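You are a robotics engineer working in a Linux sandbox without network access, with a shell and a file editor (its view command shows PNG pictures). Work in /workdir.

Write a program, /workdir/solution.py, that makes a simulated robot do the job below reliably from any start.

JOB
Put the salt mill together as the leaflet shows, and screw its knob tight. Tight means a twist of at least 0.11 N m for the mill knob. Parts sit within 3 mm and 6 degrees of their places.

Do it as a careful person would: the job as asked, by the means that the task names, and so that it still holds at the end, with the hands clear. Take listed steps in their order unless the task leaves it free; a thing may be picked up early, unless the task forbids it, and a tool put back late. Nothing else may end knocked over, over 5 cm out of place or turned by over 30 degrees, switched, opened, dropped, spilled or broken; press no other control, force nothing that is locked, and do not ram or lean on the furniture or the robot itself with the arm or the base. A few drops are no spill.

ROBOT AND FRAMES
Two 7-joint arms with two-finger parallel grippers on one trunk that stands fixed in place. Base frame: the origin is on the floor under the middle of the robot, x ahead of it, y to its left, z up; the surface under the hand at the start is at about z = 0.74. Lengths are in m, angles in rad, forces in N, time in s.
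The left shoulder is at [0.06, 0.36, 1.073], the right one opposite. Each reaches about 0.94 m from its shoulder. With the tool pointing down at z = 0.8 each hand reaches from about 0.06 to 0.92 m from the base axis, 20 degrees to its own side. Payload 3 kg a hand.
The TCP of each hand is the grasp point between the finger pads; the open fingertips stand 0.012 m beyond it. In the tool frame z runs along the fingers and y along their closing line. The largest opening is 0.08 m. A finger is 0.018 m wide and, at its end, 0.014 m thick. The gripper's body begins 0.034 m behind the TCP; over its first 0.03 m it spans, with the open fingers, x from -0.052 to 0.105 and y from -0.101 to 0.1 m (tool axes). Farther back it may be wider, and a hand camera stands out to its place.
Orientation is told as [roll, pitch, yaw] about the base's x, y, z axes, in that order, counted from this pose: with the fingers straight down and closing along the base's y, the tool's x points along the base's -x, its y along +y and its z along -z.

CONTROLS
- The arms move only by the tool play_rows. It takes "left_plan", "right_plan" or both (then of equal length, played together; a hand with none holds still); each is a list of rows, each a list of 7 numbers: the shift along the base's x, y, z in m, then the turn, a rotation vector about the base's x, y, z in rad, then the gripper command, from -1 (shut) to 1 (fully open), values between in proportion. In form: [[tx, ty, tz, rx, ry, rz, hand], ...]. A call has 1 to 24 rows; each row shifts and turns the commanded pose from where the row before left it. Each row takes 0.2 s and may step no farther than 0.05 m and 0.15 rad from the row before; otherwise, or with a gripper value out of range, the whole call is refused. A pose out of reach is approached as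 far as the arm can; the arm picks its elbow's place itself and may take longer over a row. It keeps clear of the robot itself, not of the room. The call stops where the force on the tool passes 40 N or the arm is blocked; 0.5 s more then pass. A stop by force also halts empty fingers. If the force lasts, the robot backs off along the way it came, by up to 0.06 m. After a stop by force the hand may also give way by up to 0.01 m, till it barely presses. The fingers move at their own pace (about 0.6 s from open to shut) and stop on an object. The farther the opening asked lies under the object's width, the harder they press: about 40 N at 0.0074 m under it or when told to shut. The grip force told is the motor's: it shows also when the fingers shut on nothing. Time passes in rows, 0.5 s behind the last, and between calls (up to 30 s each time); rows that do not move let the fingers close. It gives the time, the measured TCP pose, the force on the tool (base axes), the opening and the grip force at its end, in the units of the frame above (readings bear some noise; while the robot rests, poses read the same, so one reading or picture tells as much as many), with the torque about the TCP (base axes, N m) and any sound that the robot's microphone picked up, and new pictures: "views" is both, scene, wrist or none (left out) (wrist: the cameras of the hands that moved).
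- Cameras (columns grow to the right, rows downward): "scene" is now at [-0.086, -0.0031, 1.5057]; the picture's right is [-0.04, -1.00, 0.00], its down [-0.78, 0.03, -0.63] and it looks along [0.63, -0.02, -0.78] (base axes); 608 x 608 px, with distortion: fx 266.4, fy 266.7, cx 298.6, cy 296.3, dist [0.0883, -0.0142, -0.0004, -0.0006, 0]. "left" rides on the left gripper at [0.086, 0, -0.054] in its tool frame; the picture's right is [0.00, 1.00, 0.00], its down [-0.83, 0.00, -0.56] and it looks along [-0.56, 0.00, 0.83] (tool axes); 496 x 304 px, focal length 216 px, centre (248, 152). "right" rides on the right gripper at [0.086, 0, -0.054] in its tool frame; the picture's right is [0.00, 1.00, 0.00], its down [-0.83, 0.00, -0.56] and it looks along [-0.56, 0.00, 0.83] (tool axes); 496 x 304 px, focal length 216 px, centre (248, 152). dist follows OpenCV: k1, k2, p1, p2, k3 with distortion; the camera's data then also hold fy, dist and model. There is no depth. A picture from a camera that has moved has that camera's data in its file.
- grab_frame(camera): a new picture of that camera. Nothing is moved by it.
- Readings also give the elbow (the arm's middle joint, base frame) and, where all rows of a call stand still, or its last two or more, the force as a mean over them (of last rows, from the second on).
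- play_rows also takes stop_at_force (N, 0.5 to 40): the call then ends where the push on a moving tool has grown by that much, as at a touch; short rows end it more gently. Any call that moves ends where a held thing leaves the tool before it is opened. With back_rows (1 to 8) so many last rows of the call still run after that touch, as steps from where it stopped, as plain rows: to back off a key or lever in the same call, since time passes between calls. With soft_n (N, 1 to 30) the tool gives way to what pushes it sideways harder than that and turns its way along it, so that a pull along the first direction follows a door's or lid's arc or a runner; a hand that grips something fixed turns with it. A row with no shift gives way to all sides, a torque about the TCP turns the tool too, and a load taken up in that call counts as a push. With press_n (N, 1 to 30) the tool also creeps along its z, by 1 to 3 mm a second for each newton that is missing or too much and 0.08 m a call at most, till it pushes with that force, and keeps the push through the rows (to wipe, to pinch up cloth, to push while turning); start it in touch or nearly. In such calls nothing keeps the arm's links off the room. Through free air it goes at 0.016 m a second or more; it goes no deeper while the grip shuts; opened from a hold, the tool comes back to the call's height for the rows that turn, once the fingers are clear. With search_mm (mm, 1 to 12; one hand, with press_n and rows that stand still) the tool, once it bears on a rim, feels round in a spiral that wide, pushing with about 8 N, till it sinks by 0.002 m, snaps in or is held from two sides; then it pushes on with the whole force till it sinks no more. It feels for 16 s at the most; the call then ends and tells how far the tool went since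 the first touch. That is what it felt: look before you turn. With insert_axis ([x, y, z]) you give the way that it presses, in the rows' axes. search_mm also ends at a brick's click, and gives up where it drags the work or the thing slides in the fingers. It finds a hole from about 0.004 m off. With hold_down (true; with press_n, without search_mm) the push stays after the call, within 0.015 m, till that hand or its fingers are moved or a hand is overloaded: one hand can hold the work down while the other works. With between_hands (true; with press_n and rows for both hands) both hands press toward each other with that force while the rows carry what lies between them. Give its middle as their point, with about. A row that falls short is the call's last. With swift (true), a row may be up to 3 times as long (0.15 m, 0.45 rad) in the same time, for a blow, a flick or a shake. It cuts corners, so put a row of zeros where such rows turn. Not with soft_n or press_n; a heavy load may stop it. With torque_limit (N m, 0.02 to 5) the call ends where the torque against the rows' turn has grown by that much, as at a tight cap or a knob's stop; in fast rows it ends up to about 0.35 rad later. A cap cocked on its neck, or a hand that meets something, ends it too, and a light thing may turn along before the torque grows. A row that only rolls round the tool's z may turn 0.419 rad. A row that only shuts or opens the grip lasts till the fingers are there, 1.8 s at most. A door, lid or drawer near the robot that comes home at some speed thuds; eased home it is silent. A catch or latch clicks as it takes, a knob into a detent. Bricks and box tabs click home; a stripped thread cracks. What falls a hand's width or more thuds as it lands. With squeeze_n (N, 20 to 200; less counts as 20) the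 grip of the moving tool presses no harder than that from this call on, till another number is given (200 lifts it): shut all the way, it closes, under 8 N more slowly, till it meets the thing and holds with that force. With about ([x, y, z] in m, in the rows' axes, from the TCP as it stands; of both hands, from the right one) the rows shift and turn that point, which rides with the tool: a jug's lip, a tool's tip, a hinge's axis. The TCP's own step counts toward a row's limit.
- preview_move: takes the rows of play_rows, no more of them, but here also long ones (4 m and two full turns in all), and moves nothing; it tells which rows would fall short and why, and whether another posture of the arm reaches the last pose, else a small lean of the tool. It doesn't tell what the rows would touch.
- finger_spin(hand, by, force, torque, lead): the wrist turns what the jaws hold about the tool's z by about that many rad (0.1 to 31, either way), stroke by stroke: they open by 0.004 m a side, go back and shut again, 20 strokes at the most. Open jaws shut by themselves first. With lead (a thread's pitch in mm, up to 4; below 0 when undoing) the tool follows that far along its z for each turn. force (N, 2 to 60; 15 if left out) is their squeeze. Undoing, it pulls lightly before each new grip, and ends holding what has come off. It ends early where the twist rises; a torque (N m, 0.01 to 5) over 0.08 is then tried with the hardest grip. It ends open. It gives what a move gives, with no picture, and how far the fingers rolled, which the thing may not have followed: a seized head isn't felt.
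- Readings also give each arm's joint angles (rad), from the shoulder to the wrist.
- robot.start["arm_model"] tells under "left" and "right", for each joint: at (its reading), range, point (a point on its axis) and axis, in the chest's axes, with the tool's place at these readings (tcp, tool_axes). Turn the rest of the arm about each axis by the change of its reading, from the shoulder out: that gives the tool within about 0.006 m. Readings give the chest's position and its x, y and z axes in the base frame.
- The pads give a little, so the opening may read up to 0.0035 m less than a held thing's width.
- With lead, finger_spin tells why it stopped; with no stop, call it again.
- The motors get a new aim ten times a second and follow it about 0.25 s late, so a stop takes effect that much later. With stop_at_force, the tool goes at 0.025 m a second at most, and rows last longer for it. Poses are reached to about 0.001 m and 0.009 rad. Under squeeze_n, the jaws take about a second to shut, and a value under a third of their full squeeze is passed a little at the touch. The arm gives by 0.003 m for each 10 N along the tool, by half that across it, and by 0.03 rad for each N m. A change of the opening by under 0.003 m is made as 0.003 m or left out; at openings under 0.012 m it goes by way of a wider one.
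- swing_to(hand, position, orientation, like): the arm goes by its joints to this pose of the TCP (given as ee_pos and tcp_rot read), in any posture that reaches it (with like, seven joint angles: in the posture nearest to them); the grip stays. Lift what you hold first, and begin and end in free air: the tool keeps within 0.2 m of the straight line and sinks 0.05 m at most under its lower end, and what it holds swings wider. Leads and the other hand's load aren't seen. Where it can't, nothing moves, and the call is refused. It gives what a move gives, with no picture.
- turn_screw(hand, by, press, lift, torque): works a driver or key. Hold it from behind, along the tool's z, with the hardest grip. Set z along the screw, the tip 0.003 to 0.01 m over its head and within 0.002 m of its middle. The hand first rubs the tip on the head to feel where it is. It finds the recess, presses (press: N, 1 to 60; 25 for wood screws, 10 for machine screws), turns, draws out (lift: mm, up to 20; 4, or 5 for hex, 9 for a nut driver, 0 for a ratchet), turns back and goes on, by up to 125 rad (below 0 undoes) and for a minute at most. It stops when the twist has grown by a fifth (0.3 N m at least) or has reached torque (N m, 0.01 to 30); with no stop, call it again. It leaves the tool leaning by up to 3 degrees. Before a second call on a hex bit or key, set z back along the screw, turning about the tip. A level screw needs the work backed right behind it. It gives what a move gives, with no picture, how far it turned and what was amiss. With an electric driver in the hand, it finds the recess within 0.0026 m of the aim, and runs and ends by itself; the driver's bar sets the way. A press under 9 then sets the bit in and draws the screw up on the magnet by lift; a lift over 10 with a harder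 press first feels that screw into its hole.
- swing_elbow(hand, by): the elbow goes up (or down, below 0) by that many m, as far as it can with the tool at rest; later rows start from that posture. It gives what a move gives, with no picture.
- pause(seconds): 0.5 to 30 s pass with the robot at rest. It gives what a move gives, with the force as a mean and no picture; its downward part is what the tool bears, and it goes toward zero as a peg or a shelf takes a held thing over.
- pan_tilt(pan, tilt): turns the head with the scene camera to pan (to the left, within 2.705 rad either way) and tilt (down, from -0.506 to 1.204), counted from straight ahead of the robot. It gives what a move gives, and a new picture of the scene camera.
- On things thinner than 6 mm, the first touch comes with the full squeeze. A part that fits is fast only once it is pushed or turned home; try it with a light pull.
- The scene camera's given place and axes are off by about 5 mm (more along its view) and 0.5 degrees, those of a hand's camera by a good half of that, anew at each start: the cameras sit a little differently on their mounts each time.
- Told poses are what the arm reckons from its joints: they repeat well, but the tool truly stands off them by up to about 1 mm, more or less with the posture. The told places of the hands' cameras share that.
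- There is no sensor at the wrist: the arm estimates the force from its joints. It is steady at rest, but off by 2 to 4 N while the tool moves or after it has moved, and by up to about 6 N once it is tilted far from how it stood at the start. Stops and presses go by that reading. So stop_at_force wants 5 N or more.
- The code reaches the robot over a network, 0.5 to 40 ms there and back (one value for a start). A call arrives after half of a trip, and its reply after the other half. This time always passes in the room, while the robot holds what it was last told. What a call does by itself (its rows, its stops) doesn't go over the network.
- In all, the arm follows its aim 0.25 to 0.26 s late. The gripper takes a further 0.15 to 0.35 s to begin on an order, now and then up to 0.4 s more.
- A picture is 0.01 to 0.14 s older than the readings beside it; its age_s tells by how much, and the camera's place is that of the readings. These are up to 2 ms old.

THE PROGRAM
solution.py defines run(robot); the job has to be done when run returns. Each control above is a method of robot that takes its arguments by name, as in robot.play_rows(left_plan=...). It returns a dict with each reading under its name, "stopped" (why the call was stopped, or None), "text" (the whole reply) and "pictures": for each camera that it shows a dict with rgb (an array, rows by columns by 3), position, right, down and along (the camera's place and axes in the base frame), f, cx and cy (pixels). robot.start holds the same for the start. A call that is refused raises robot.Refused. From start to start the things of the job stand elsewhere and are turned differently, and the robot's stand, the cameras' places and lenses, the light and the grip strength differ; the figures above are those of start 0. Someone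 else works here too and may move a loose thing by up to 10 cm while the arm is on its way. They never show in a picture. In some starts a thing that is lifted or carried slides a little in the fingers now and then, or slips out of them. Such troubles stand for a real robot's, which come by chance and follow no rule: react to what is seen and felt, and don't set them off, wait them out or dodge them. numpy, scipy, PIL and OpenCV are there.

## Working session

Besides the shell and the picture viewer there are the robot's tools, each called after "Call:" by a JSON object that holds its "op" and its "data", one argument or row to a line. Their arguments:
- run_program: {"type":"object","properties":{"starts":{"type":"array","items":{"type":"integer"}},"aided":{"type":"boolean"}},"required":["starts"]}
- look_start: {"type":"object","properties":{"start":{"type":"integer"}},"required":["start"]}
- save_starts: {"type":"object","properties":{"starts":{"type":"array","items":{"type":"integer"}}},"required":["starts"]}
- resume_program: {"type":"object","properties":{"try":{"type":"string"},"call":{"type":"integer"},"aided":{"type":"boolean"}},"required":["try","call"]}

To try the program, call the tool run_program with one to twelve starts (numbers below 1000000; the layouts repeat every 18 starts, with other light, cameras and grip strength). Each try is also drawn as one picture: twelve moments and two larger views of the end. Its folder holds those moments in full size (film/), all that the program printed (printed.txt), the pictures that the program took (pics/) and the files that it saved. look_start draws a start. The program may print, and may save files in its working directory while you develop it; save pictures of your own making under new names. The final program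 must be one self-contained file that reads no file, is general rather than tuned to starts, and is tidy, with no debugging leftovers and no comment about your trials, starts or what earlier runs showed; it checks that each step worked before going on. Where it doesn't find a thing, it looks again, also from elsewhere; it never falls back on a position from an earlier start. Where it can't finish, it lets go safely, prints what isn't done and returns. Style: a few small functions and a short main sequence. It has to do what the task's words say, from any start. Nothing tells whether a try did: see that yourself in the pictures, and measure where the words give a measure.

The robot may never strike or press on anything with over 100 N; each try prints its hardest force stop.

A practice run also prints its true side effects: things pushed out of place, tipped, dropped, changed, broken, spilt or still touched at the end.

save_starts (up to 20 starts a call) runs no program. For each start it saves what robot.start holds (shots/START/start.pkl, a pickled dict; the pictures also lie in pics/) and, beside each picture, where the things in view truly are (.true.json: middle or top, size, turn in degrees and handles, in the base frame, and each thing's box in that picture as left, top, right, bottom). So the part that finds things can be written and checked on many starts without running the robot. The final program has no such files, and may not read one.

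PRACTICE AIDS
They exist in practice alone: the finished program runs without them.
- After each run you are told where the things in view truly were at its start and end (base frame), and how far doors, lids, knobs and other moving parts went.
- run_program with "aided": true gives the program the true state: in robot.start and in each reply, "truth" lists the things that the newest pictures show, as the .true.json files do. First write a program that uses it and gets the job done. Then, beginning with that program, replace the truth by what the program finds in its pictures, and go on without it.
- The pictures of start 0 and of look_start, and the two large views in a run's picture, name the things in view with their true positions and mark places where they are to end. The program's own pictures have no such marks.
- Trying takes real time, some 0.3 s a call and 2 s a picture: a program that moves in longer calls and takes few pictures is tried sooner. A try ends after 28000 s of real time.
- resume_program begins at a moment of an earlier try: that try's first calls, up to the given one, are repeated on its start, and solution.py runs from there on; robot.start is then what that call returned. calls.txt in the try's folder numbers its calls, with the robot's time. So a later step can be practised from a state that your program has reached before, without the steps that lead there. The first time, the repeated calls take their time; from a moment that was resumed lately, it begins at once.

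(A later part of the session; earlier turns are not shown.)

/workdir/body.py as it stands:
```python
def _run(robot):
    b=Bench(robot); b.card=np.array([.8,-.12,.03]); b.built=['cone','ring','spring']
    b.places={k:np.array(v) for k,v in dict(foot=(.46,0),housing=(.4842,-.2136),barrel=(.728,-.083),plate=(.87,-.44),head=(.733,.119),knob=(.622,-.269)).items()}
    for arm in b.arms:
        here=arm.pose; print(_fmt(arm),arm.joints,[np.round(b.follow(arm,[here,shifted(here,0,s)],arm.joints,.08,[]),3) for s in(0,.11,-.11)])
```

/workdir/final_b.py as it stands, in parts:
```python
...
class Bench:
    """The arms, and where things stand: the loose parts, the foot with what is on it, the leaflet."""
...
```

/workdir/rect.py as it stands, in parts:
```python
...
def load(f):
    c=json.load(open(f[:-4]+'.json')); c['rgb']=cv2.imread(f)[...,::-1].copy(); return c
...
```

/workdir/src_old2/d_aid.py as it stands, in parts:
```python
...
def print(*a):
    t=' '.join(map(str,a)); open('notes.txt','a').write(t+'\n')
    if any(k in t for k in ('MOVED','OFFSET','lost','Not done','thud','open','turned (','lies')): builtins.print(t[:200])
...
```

View /tmp/rec_147.png

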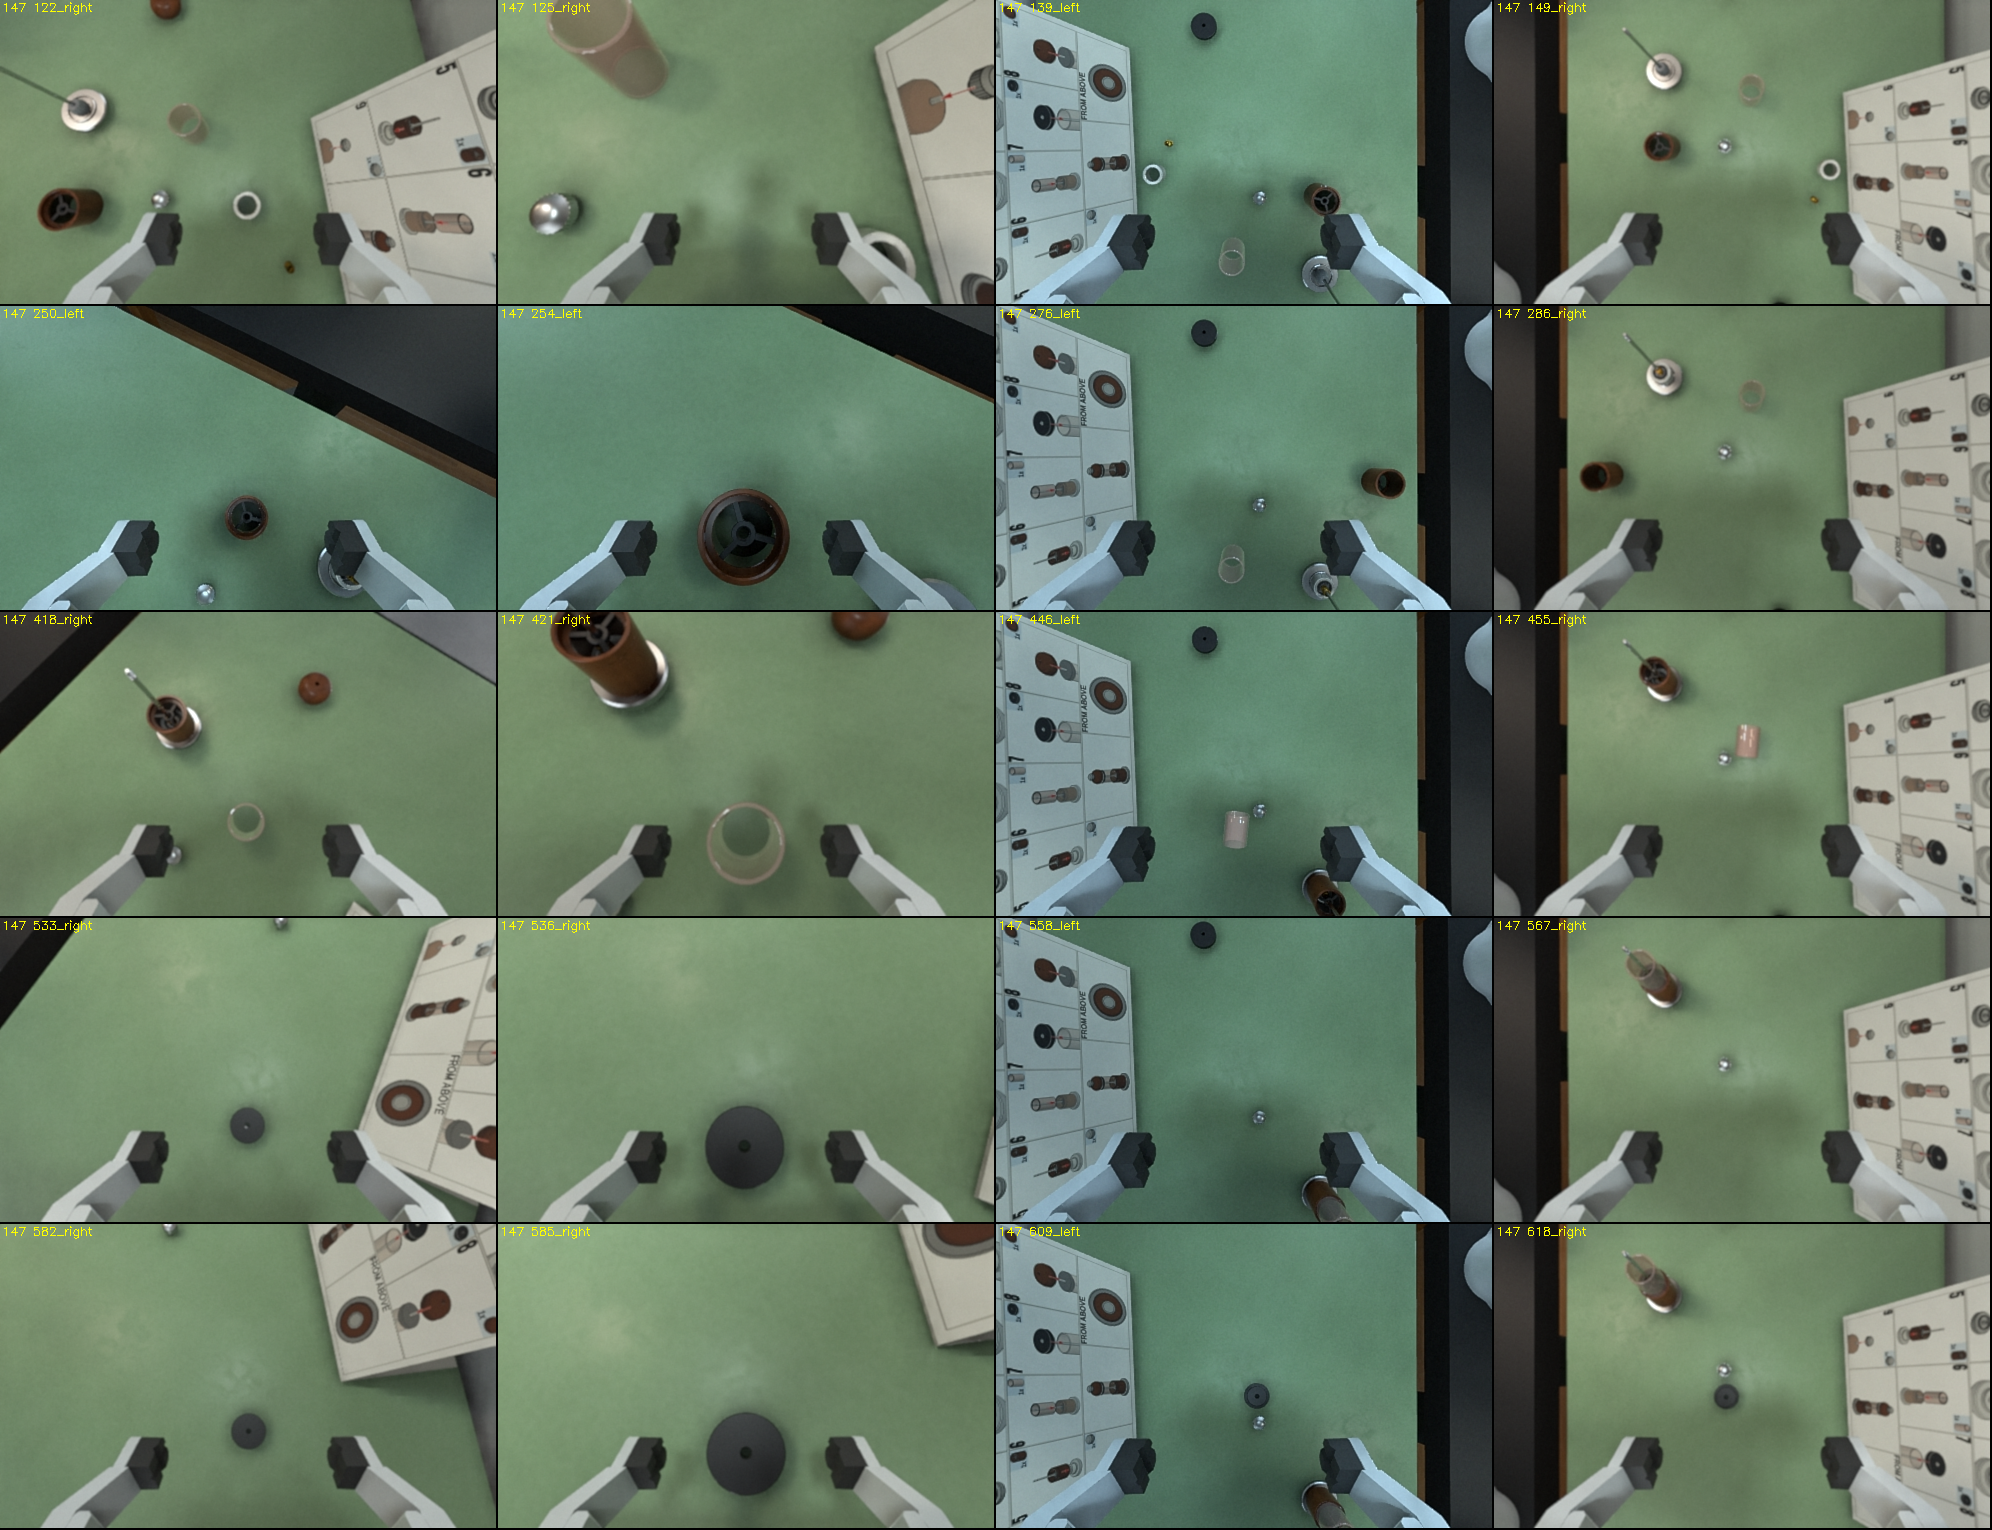

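View /tmp/rec_140.png

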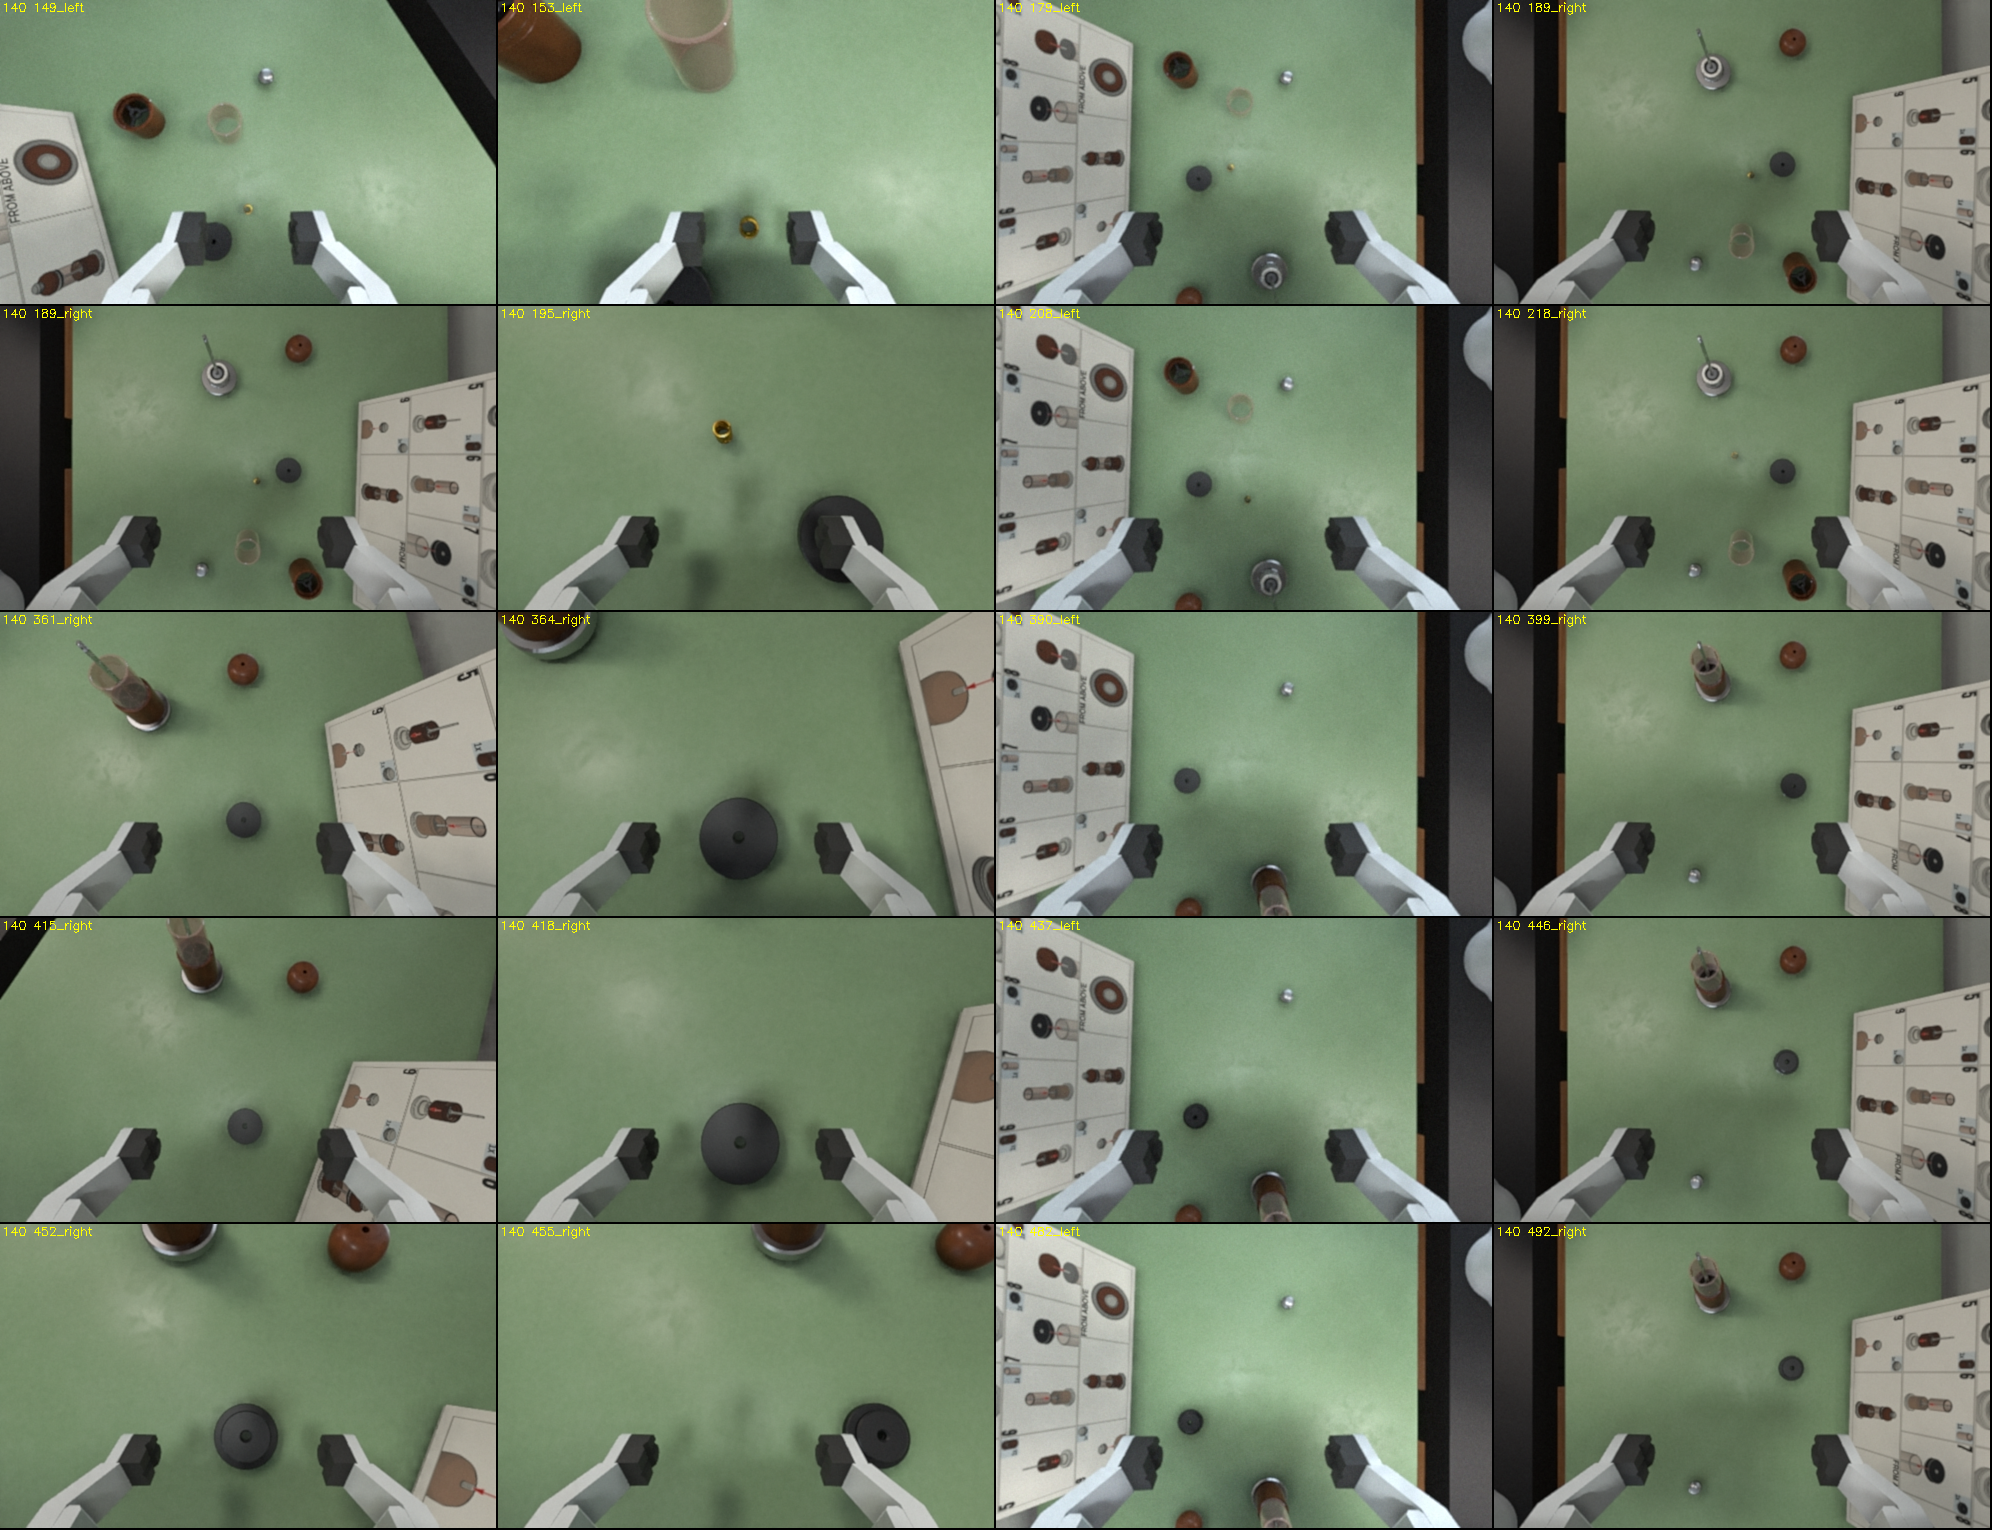

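View /tmp/rec_141.png

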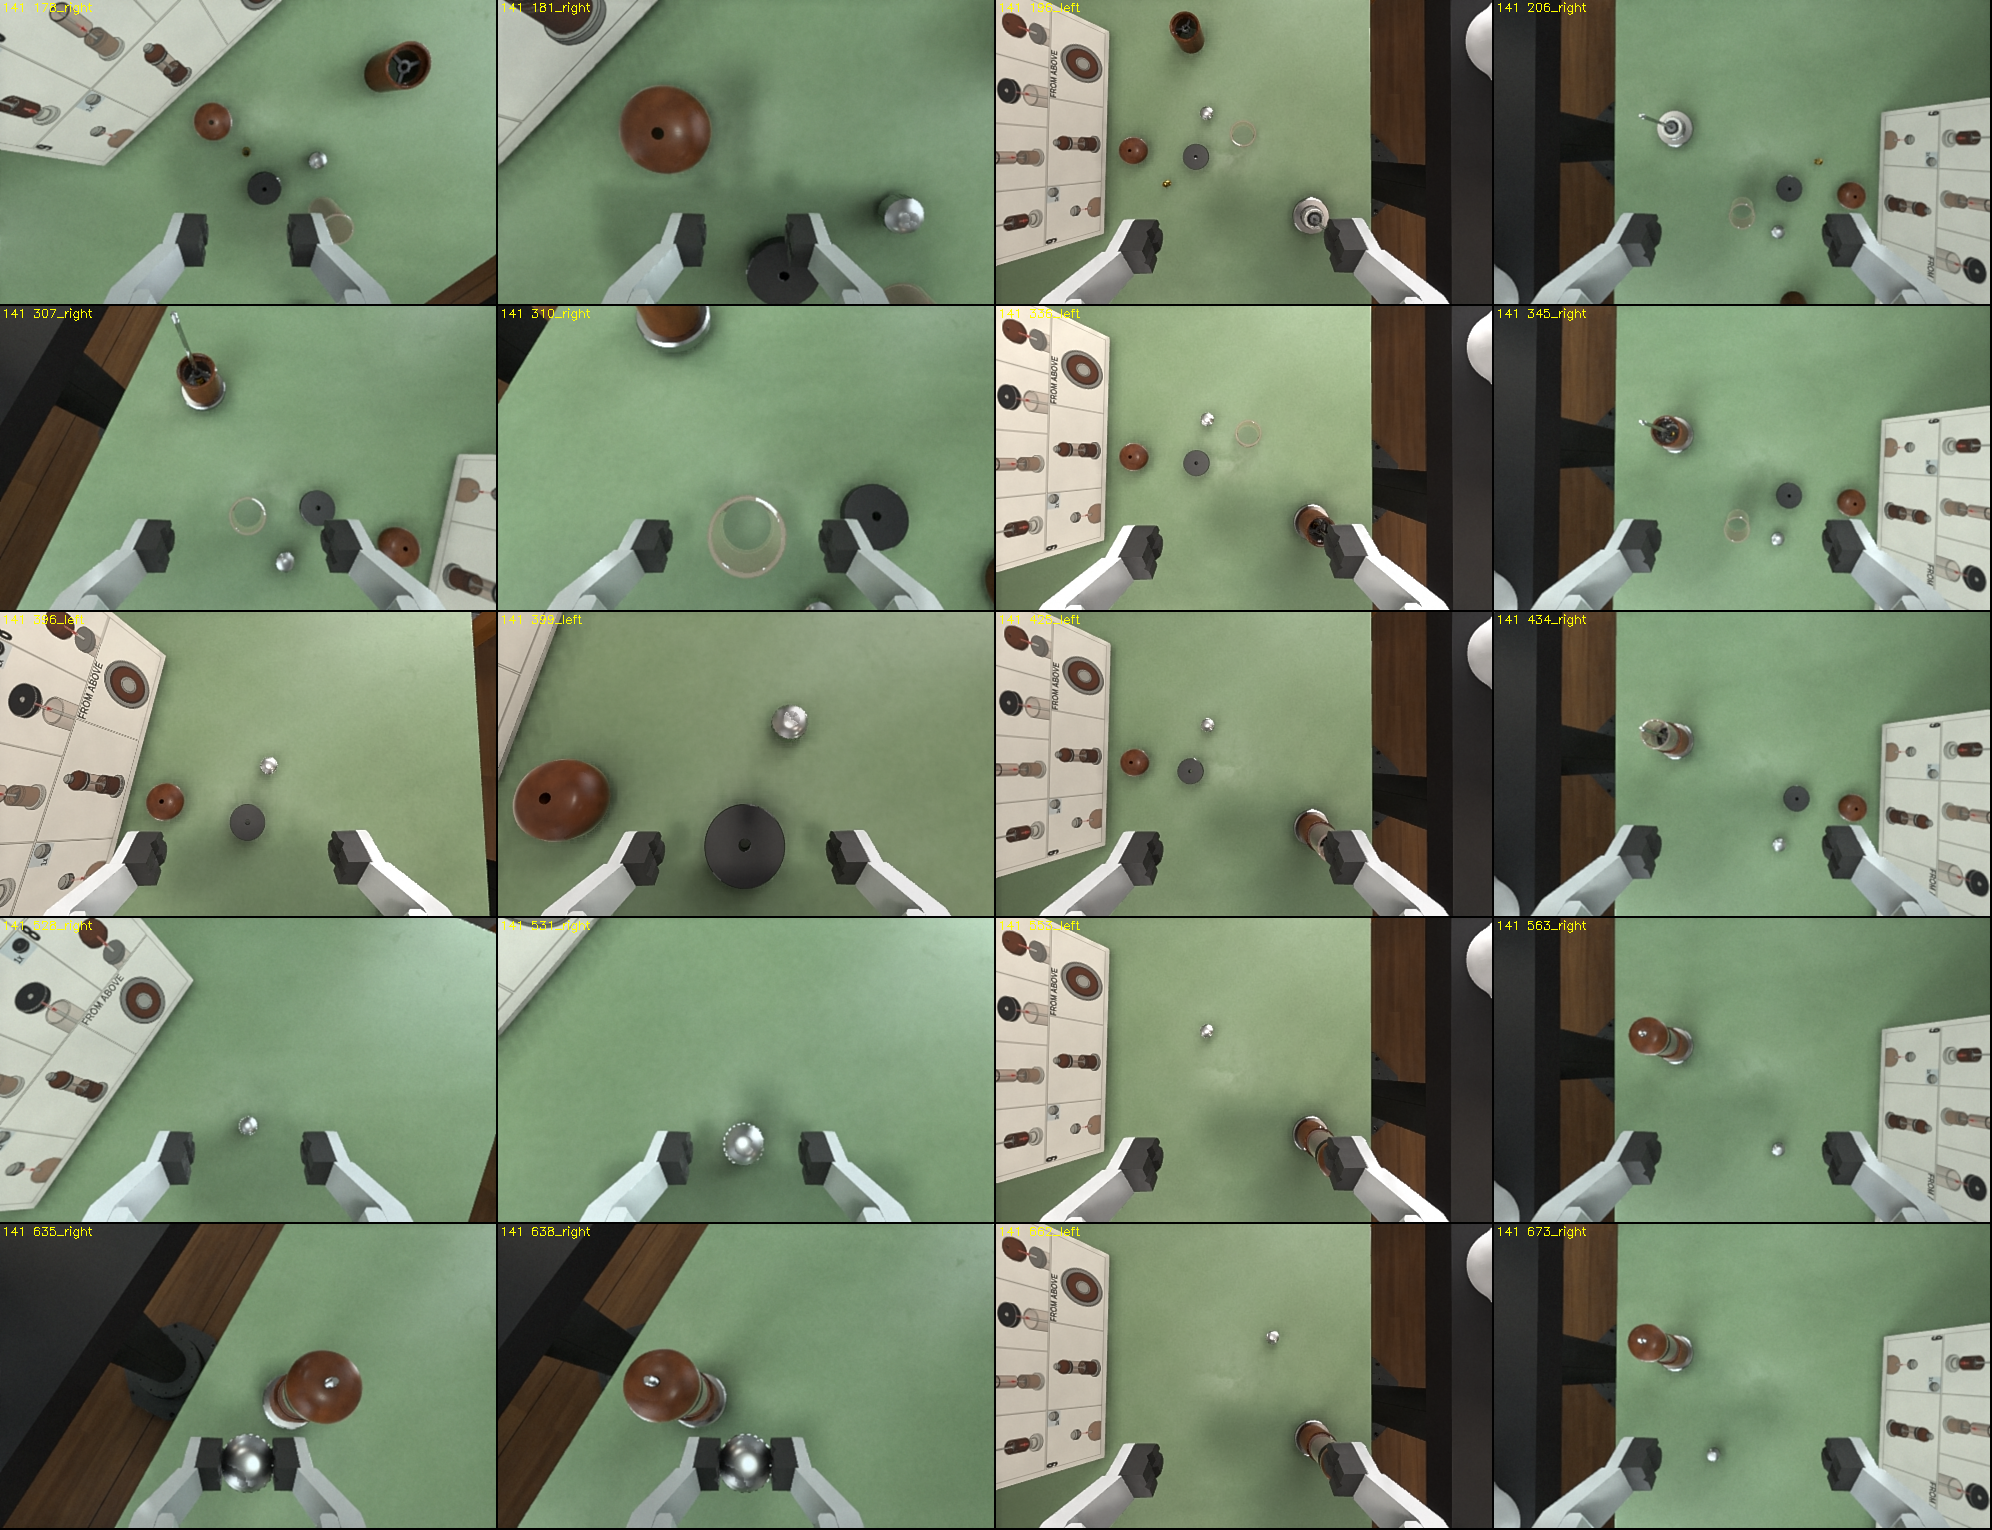

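```bash
cd /workdir && python3 -c "
import cv2,numpy as np
cv2.imwrite('/tmp/rec_rest.png',np.vstack([cv2.imread(f'/tmp/rec_{s}.png') for s in (142,145,146,148)]))"
```

```text
(no output)
```

View /tmp/rec_rest.png

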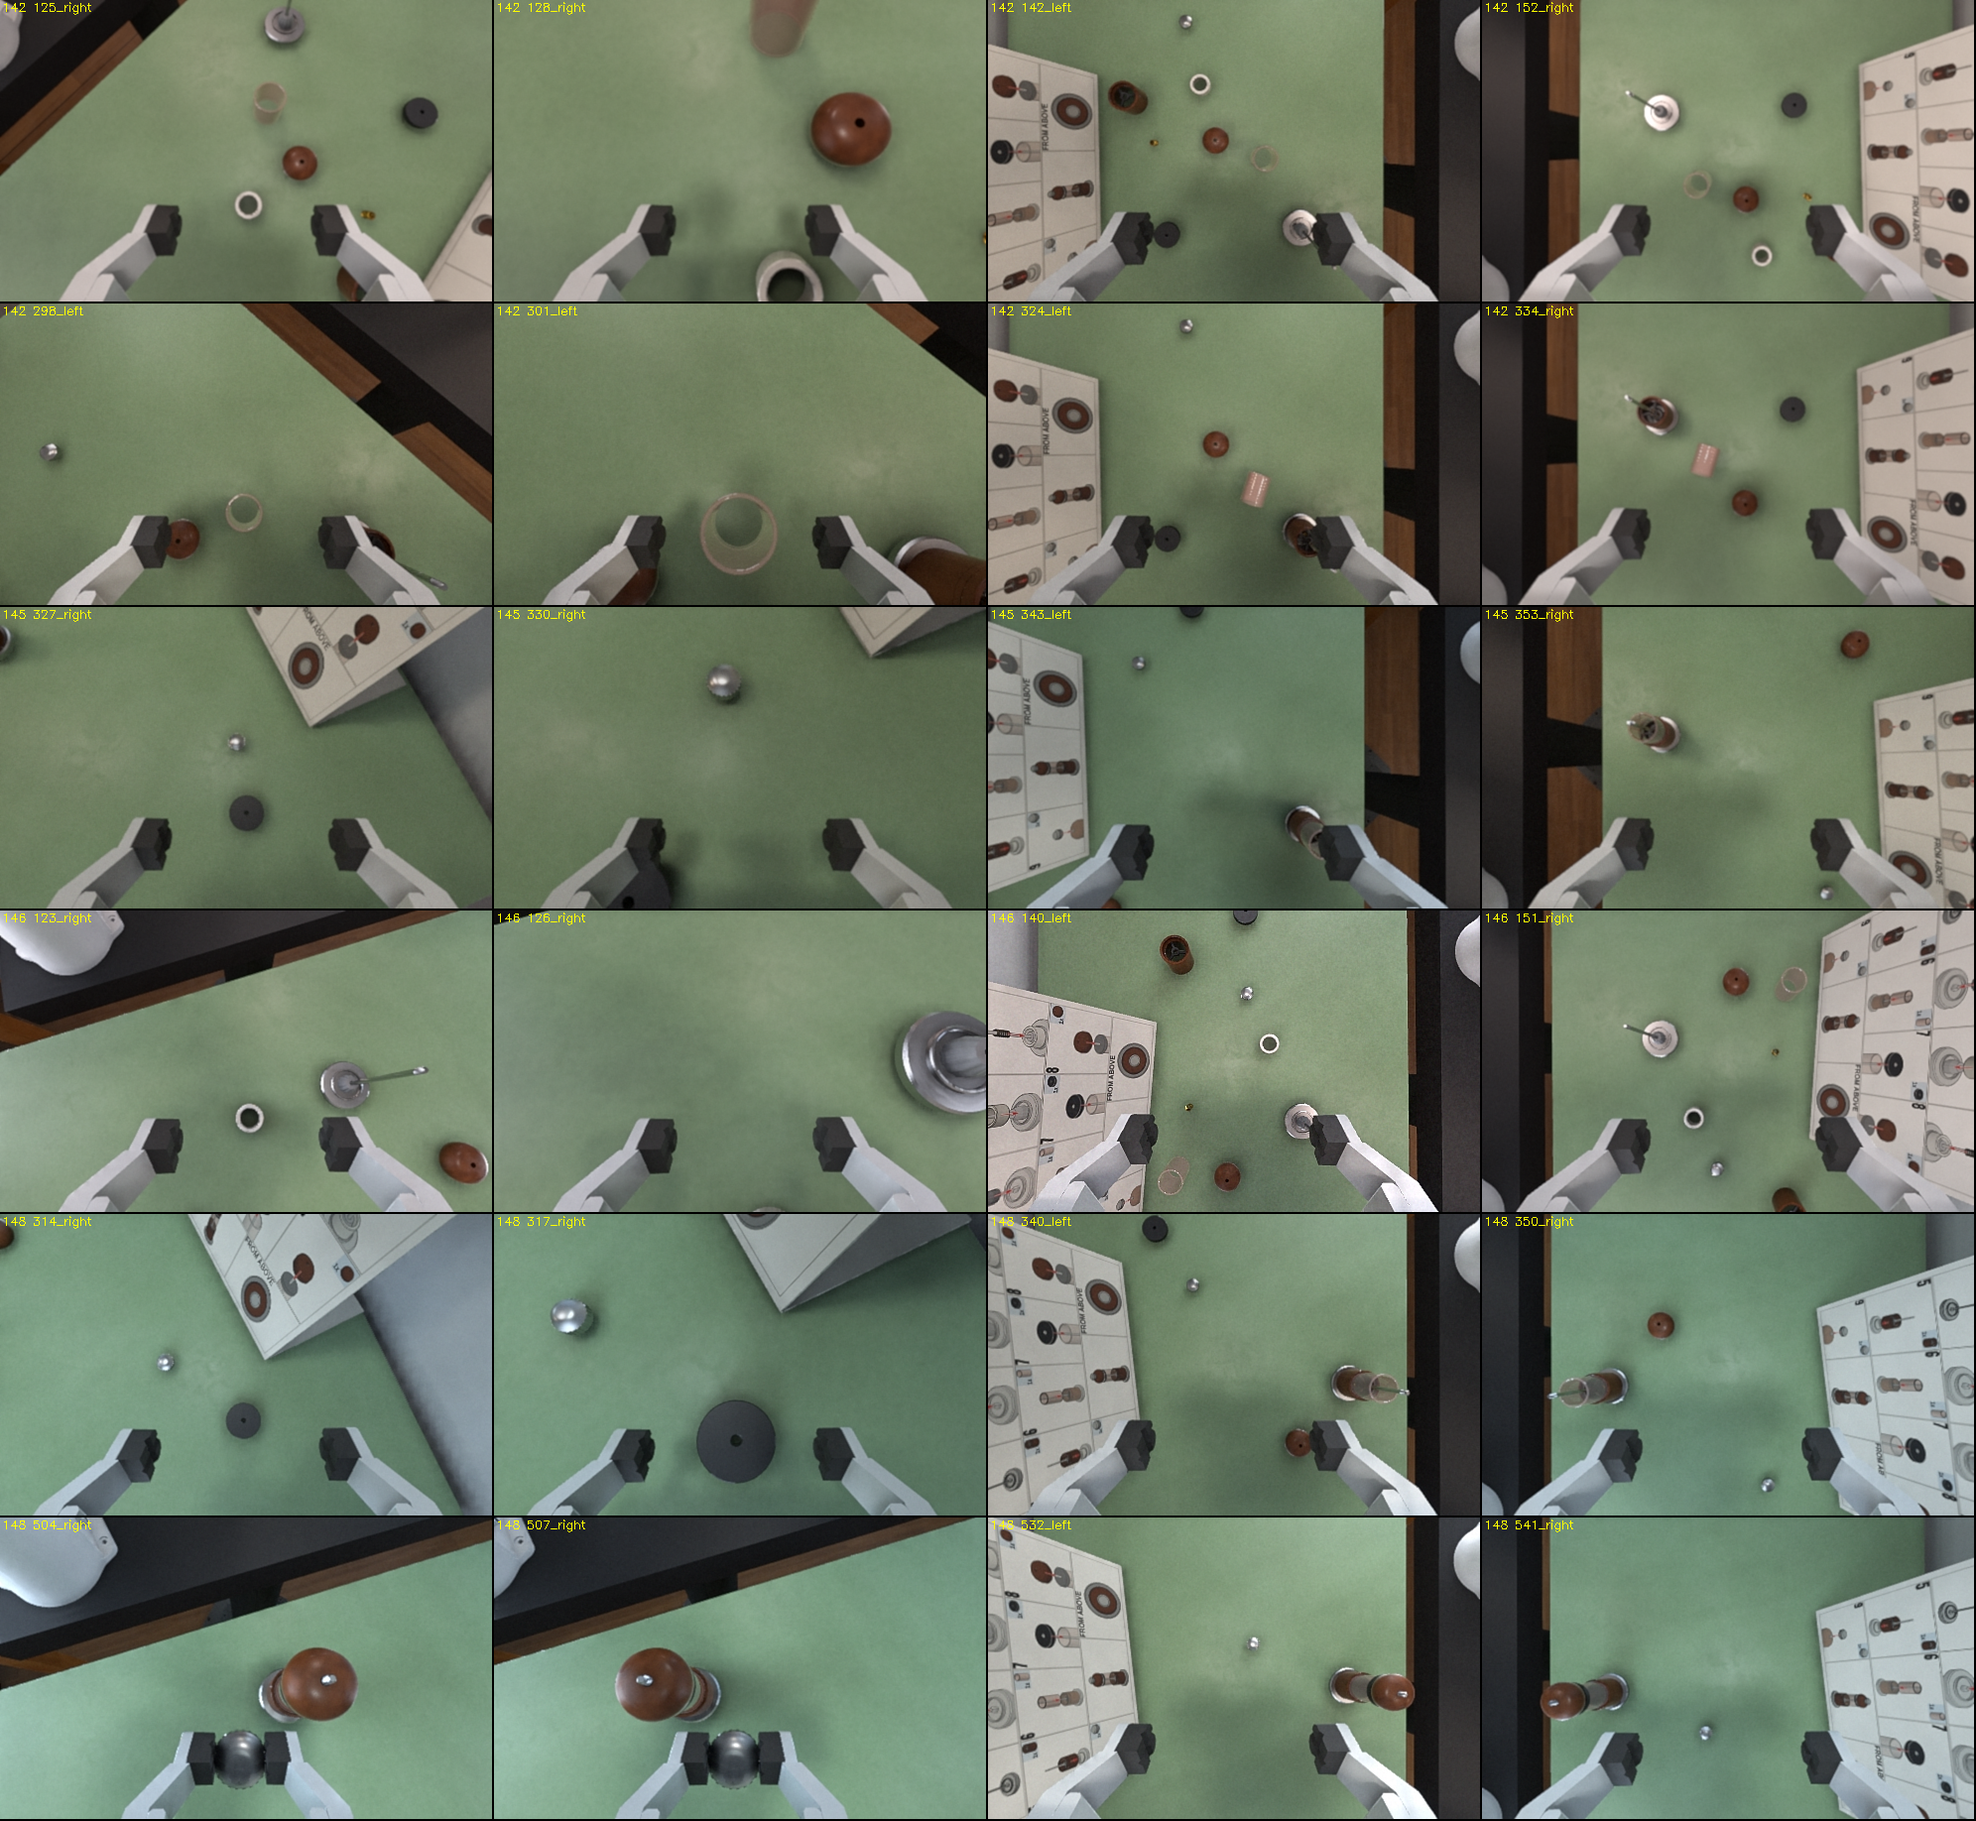

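```bash
cd /workdir && cat > /tmp/c.py <<'E'
import glob,os,sys,json
def show(s,a,b):
    d=f'runs/054_start{s}'
    calls=[l.split() for l in open(d+'/calls.txt')]
    fs=[f for f in sorted(glob.glob(d+'/pics/*.json')) if not os.path.basename(f).startswith('000')]
    it=iter(fs);on=False;prev=0
    for c in calls:
        tag=''
        if c[3]=='grab_frame':
            f=next(it);tag=os.path.basename(f)[:-5];n=int(tag[:3]);tag+=' '+str(json.load(open(f))['position'])
            if n==a:on=True
        if on: print(s,' '.join(c),f'(+{float(c[1])-prev:.1f})',tag)
        if tag and n==b: break
        prev=float(c[1])
show(141,635,658);print();show(148,504,528);print();show(147,582,605);print();show(140,452,478)
E
python3 /tmp/c.py; cat dbg.sh build.sh; ls src
```

```text
141 583 776.8 s grab_frame (+0.0) 635_right [0.4183, -0.0472, 1.0377]
141 584 778.0 s play_rows (+1.2) 
141 585 779.0 s pause (+1.0) 
141 586 779.0 s grab_frame (+0.0) 638_right [0.5255, 0.0067, 1.0376]
141 587 780.1 s play_rows (+1.1) 
141 588 780.8 s play_rows (+0.7) 
141 589 781.5 s play_rows (+0.7) 
141 590 782.2 s play_rows (+0.7) 
141 591 783.1 s play_rows (+0.9) 
141 592 784.3 s play_rows (+1.2) 
141 593 785.0 s play_rows (+0.7) 
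141 594 785.7 s play_rows (+0.7) 
141 595 786.6 s play_rows (+0.9) 
141 596 790.9 s play_rows (+4.3) 
141 597 794.7 s play_rows (+3.8) 
141 598 796.2 s play_rows (+1.5) 
141 599 798.5 s play_rows (+2.3) 
141 600 799.6 s play_rows (+1.1) 
141 601 801.7 s play_rows (+2.1) 
141 602 805.2 s play_rows (+3.5) 
141 603 808.9 s play_rows (+3.7) 
141 604 809.6 s play_rows (+0.7) 
141 605 810.6 s pause (+1.0) 
141 606 810.6 s grab_frame (+0.0) 658_left [0.6001, 0.1391, 1.194]

148 456 581.1 s grab_frame (+0.0) 504_right [0.3628, -0.1544, 1.0374]
148 457 583.0 s play_rows (+1.9) 
148 458 584.0 s pause (+1.0) 
148 459 584.0 s grab_frame (+0.0) 507_right [0.3987, -0.0406, 1.0369]
148 460 585.1 s play_rows (+1.1) 
148 461 586.5 s play_rows (+1.4) 
148 462 587.2 s play_rows (+0.7) 
148 463 587.9 s play_rows (+0.7) 
148 464 588.6 s play_rows (+0.7) 
148 465 589.9 s play_rows (+1.3) 
148 466 590.7 s play_rows (+0.8) 
148 467 591.4 s play_rows (+0.7) 
148 468 592.5 s play_rows (+1.1) 
148 469 596.4 s play_rows (+3.9) 
148 470 600.5 s play_rows (+4.1) 
148 471 602.1 s play_rows (+1.6) 
148 472 604.4 s play_rows (+2.3) 
148 473 605.5 s play_rows (+1.1) 
148 474 607.6 s play_rows (+2.1) 
148 475 611.3 s play_rows (+3.7) 
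148 476 615.1 s play_rows (+3.8) 
148 477 615.8 s play_rows (+0.7) 
148 478 616.8 s pause (+1.0) 
148 479 616.8 s grab_frame (+0.0) 528_left [0.5999, 0.1397, 1.1942]

147 531 794.7 s grab_frame (+0.0) 582_right [0.6802, -0.388, 1.0847]
147 532 796.7 s play_rows (+2.0) 
147 533 797.7 s pause (+1.0) 
147 534 797.7 s grab_frame (+0.0) 585_right [0.6806, -0.3868, 0.902]
147 535 798.8 s play_rows (+1.1) 
147 536 799.5 s play_rows (+0.7) 
147 537 800.3 s play_rows (+0.8) 
147 538 802.8 s play_rows (+2.5) 
147 539 803.5 s play_rows (+0.7) 
147 540 804.2 s play_rows (+0.7) 
147 541 804.9 s play_rows (+0.7) 
147 542 805.6 s play_rows (+0.7) 
147 543 807.3 s play_rows (+1.7) 
147 544 808.3 s pause (+1.0) 
147 545 810.4 s play_rows (+2.1) 
147 546 813.8 s play_rows (+3.4) 
147 547 814.5 s play_rows (+0.7) 
147 548 815.9 s play_rows (+1.4) 
147 549 820.2 s play_rows (+4.3) 
147 550 824.0 s play_rows (+3.8) 
147 551 824.7 s play_rows (+0.7) 
147 552 825.7 s pause (+1.0) 
147 553 825.7 s grab_frame (+0.0) 605_left [0.5993, 0.1397, 1.1939]

140 406 569.8 s grab_frame (+0.0) 452_right [0.6846, -0.0199, 0.9275]
140 407 572.4 s play_rows (+2.6) 
140 408 573.4 s pause (+1.0) 
140 409 573.4 s grab_frame (+0.0) 455_right [0.5865, -0.0691, 0.9276]
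140 410 574.9 s play_rows (+1.5) 
140 411 578.4 s play_rows (+3.5) 
140 412 583.9 s play_rows (+5.5) 
140 413 585.5 s play_rows (+1.6) 
140 414 586.2 s play_rows (+0.7) 
140 415 587.7 s play_rows (+1.5) 
140 416 590.2 s play_rows (+2.5) 
140 417 591.0 s play_rows (+0.8) 
140 418 591.7 s play_rows (+0.7) 
140 419 592.4 s play_rows (+0.7) 
140 420 593.1 s play_rows (+0.7) 
140 421 595.7 s play_rows (+2.6) 
140 422 596.7 s pause (+1.0) 
140 423 598.5 s play_rows (+1.8) 
140 424 599.6 s play_rows (+1.1) 
140 425 600.5 s play_rows (+0.9) 
140 426 606.3 s play_rows (+5.8) 
140 427 607.0 s play_rows (+0.7) 
140 428 611.4 s play_rows (+4.4) 
140 429 612.9 s play_rows (+1.5) 
140 430 613.9 s pause (+1.0) 
140 431 613.9 s grab_frame (+0.0) 478_left [0.6005, 0.1402, 1.194]
#!/bin/sh
# ./dbg.sh body.py -> solution.py = dev build + body (defines _run)
cd /workdir; ./build.sh dev; cat $1 >> solution.py; python -c "import solution"
#!/bin/sh
# ./build.sh dev -> with logging ; ./build.sh -> final
cd /workdir
cat src/[a-y]*.py > solution.py
if [ "$1" = dev ]; then cat src/z_dev.py >> solution.py; else sed -i '/\.dbg/d' solution.py; fi
python -c "import solution"
a_head.py
b_arm.py
c_plan.py
d1_view.py
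d2_find.py
e_job.py
z_dev.py
```

```bash
cd /workdir && cat src/z_dev.py; grep -n "dbg" src/[a-y]*.py | head -40; ls -t *.py | head -20
```

```text
# ---- development only
import pickle, builtins, time, traceback
NAMES={'mill foot':'foot','grinding cone':'cone','grinding ring':'ring','mill spring':'spring','mill housing':'housing','clear barrel':'barrel','barrel plate':'plate','mill head':'head','mill knob':'knob','salt mill leaflet':'card'}
TRUTH={}; LOG=[]; STACK=[]; CLOCK=[0]
def note(*a,loud=False):
    t=f'{CLOCK[0]:.0f}s '+' '.join(map(str,a)).replace('np.float64',''); open('notes.txt','a').write(t+'\n')
    if loud: builtins.print(t[:230])
class Spy:
    def __init__(s,r): s.r=r; s.start=r.start; s.Refused=r.Refused; s.arm={}
    def __getattr__(s,k):
        def call(**kw):
            o=getattr(s.r,k)(**kw); CLOCK[0]=o.get('clock',CLOCK[0]); seen=[]
            for x in o.get('truth') or []:
                if x['name'] in NAMES: TRUTH[NAMES[x['name']]]=x; seen.append(NAMES[x['name']])
            ex=[l for l in o['text'].split('\n') if 'out of reach' in l or not l.startswith(('left','right','chest','head p','clock','stops so'))]
            if k=='grab_frame':
                a=s.arm[kw['camera']]
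                LOG.append(dict(tag=STACK[-1][0] if STACK else '',name=a.load or next((x[1] for x in STACK[::-1] if x[1]),''),side=a.side,pic=o['pictures'][a.side],truth=dict(TRUTH),seen=seen,tcp=a.pose.p,axes=a.axes,width=a.width,heading=a.pose.heading,lean=a.pose.lean,clock=CLOCK[0],mounts=a.mounts))
            elif k=='swing_to': note('SWING',kw['hand'],np.round(kw['position'],2),ex,loud=bool(ex))
            elif ex: note('   ',k,[e[:190] for e in ex],loud=any(w in ' '.join(ex) for w in ('thud','left the','crack','blocked','short','limit')) and k!='finger_spin')
            return o
        return call
def _fmt(v):
    if isinstance(v,Pose): return f'({v.p.round(4)} h{math.degrees(v.heading):.0f} l{math.degrees(v.lean):.0f})'
    if isinstance(v,Arm): return f'{v.side} {_fmt(v.pose)} w{v.width:.4f}'
    if isinstance(v,np.ndarray): return str(v.round(4)).replace('\n','')
    if isinstance(v,dict): return '{'+', '.join(f'{k}:{_fmt(x)}' for k,x in v.items())+'}'
    if isinstance(v,tuple): return '('+', '.join(map(_fmt,v))+')'
    if isinstance(v,(float,np.floating)): return f'{v:.4f}'
    return str(v)
def _wrap(name):
    f=globals()[name]
    def g(*a,**k):
        n=k.get('name') or next((x for x in a if isinstance(x,str)),''); arm=next((x for x in a if isinstance(x,Arm)),None)
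        push=not name.startswith(('find','refine','choose','fits_up'))
        if push: STACK.append((name,n))
        try:
            r=f(*a,**k); t=TRUTH.get(n or (arm and arm.load) or 'foot')
            if name!='choose' or STACK[-1][0]=='survey': note(' '*len(STACK),f'[{len(LOG)-1}]',name,n,'->',_fmt(r),_fmt(arm) if arm else '',f"| {t['centre'][:2]} z{t['foot_top_z'][0]} t{t['tilt']} y{t['yaw']}" if t else '')
            if name=='centre_cone' and 'cone' in TRUTH: note('cone off square',(TRUTH['cone']['yaw']-TRUTH['foot']['yaw']+45)%90-45,'z',TRUTH['cone']['foot_top_z'][0],loud=True)
            if name=='find_held' and np.linalg.norm(r[0]+PARTS[n].grasp*UP)>0.002: note(f'[{len(LOG)-1}] SLID?',n,_fmt(r),loud=True)
            if name=='examine': note(f'[{len(LOG)-1}] examine',n,r.round(2),'truth',(t['centre'],t['tilt'],t['yaw']) if n in LOG[-1]['seen'] else None,loud=True)
            if name=='fits_upside_down': note('misses',n,np.round(a[0][0].dbg,4),loud=True)
            if name=='feel_knob': note('feel',round(r,4),loud=min(abs(r),abs(r-.006))>.0015)
            if name=='sight' and r>0.012: note('MOVED',n,round(r,3),loud=True)
            return r
        except Exception as e:
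            if not getattr(e,'told',0): e.told=1; note(f'[{len(LOG)-1}] TROUBLE in',[s for s in STACK],repr(e),loud=True)
            raise
        finally:
            if push: STACK.pop()
    globals()[name]=g
for _n in 'survey sight approach pick put_aside come_to_mill aim thread put_on check_seat centre_cone steady carry set_upright examine find_lie locate_knob find_knob screw_knob feel_knob look_aslant is_upside_down fits_upside_down withdraw make_way choose find_tip find_held find_seat find_card find_front'.split(): _wrap(_n)
_run=run; _Bench=Bench
def Bench(robot):
    b=_Bench(robot); robot.arm.update({a.side:a for a in b.arms}); return b
def run(robot):
    try: _run(Spy(robot))
    except Exception: builtins.print(traceback.format_exc())
    finally: pickle.dump([dict(l,pic=dict(l['pic'],rgb=cv2.imencode('.png',l['pic']['rgb'])[1])) for l in LOG],open('log.pkl','wb')); builtins.print('end',len(LOG),'pictures',{n:(t['foot_top_z'][0],t['tilt']) for n,t in TRUTH.items() if n in('cone','spring') or (t['tilt']>3 and n!='card')})
src/d1_view.py:114:        self.dbg = (self.project(points + 1e-3 * more @ free), found, sure, misses(more))
src/d2_find.py:185:    view.dbg = results
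src/d2_find.py:206:    views[0].dbg = misses
final_b.py
solution.py
t_shots.py
t_share.py
body_res.py
final_a.py
t_mc.py
body_tq.py
t_kn3.py
t_lie2.py
body_head.py
body_sw.py
body_tip.py
t_first.py
vlog.py
data.py
body.py
body_drop.py
t_stray.py
t_inv2.py
```

```bash
cd /workdir && cat body_res.py; sed -n 436,460p runs/054_start148/calls.txt; ls runs/054_start148/pics | grep -E "^(48|49|50)" | grep json | while read f; do echo $f $(cat runs/054_start148/pics/$f); done
```

```text
def _run(robot):
    bench=Bench(robot); bench.built=list(PARTS)[1:-1]; bench.current='knob'
    for a in bench.arms: a.heading=a.home.heading
    for step in (survey,partial(fit_part,name='knob'),withdraw): note('=== result',persist(robot,bench,step),loud=True)
436 564.1 s play_rows
437 564.8 s play_rows
438 565.5 s play_rows
439 566.6 s play_rows
440 567.3 s play_rows
441 568.2 s play_rows
442 569.2 s pause
443 569.2 s grab_frame
444 571.4 s play_rows
445 572.4 s pause
446 572.4 s grab_frame
447 573.5 s play_rows
448 575.0 s play_rows
449 575.7 s play_rows
450 576.4 s play_rows
451 577.1 s play_rows
452 578.3 s play_rows
453 579.2 s play_rows
454 580.1 s play_rows
455 581.1 s pause
456 581.1 s grab_frame
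457 583.0 s play_rows
458 584.0 s pause
459 584.0 s grab_frame
460 585.1 s play_rows
481_right.json {"position": [0.3988, -0.0402, 1.0376], "right": [0.3088, 0.9512, -0.0013], "down": [0.9344, -0.3036, -0.1866], "along": [-0.1778, 0.0564, -0.9825], "f": 216.2, "cx": 248.0, "cy": 152.0, "age_s": 0.041}
490_right.json {"position": [0.3618, -0.1547, 1.0373], "right": [0.3145, 0.9493, 0.0038], "down": [0.9315, -0.3078, -0.1941], "along": [-0.1831, 0.0645, -0.9809], "f": 216.2, "cx": 248.0, "cy": 152.0, "age_s": 0.03}
493_right.json {"position": [0.3992, -0.0406, 1.0374], "right": [0.3078, 0.9514, -0.0014], "down": [0.9352, -0.3028, -0.1839], "along": [-0.1753, 0.0553, -0.983], "f": 216.2, "cx": 248.0, "cy": 152.0, "age_s": 0.036}
504_right.json {"position": [0.3628, -0.1544, 1.0374], "right": [0.3088, 0.9512, 0.0014], "down": [0.9337, -0.3029, -0.1913], "along": [-0.1815, 0.0604, -0.9815], "f": 216.2, "cx": 248.0, "cy": 152.0, "age_s": 0.019}
507_right.json {"position": [0.3987, -0.0406, 1.0369], "right": [0.3145, 0.9493, -0.0019], "down": [0.933, -0.3095, -0.1836], "along": [-0.175, 0.056, -0.983], "f": 216.2, "cx": 248.0, "cy": 152.0, "age_s": 0.045}
```

```bash
cd /workdir && cat > body_kn.py <<'E'
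def _run(robot):
    bench=Bench(robot); arm=bench.arms[1]
    arm.grip=-1.0
    print(robot.start['text'][:900])
    o=robot.r.grab_frame(camera='right')
    print('tcp',arm.pose,arm.width)
    for x in o.get('truth') or []:
        if NAMES.get(x['name']) in ('knob','foot','head'): print(x)
E
./dbg.sh body_kn.py
```

```text
(no output)
```

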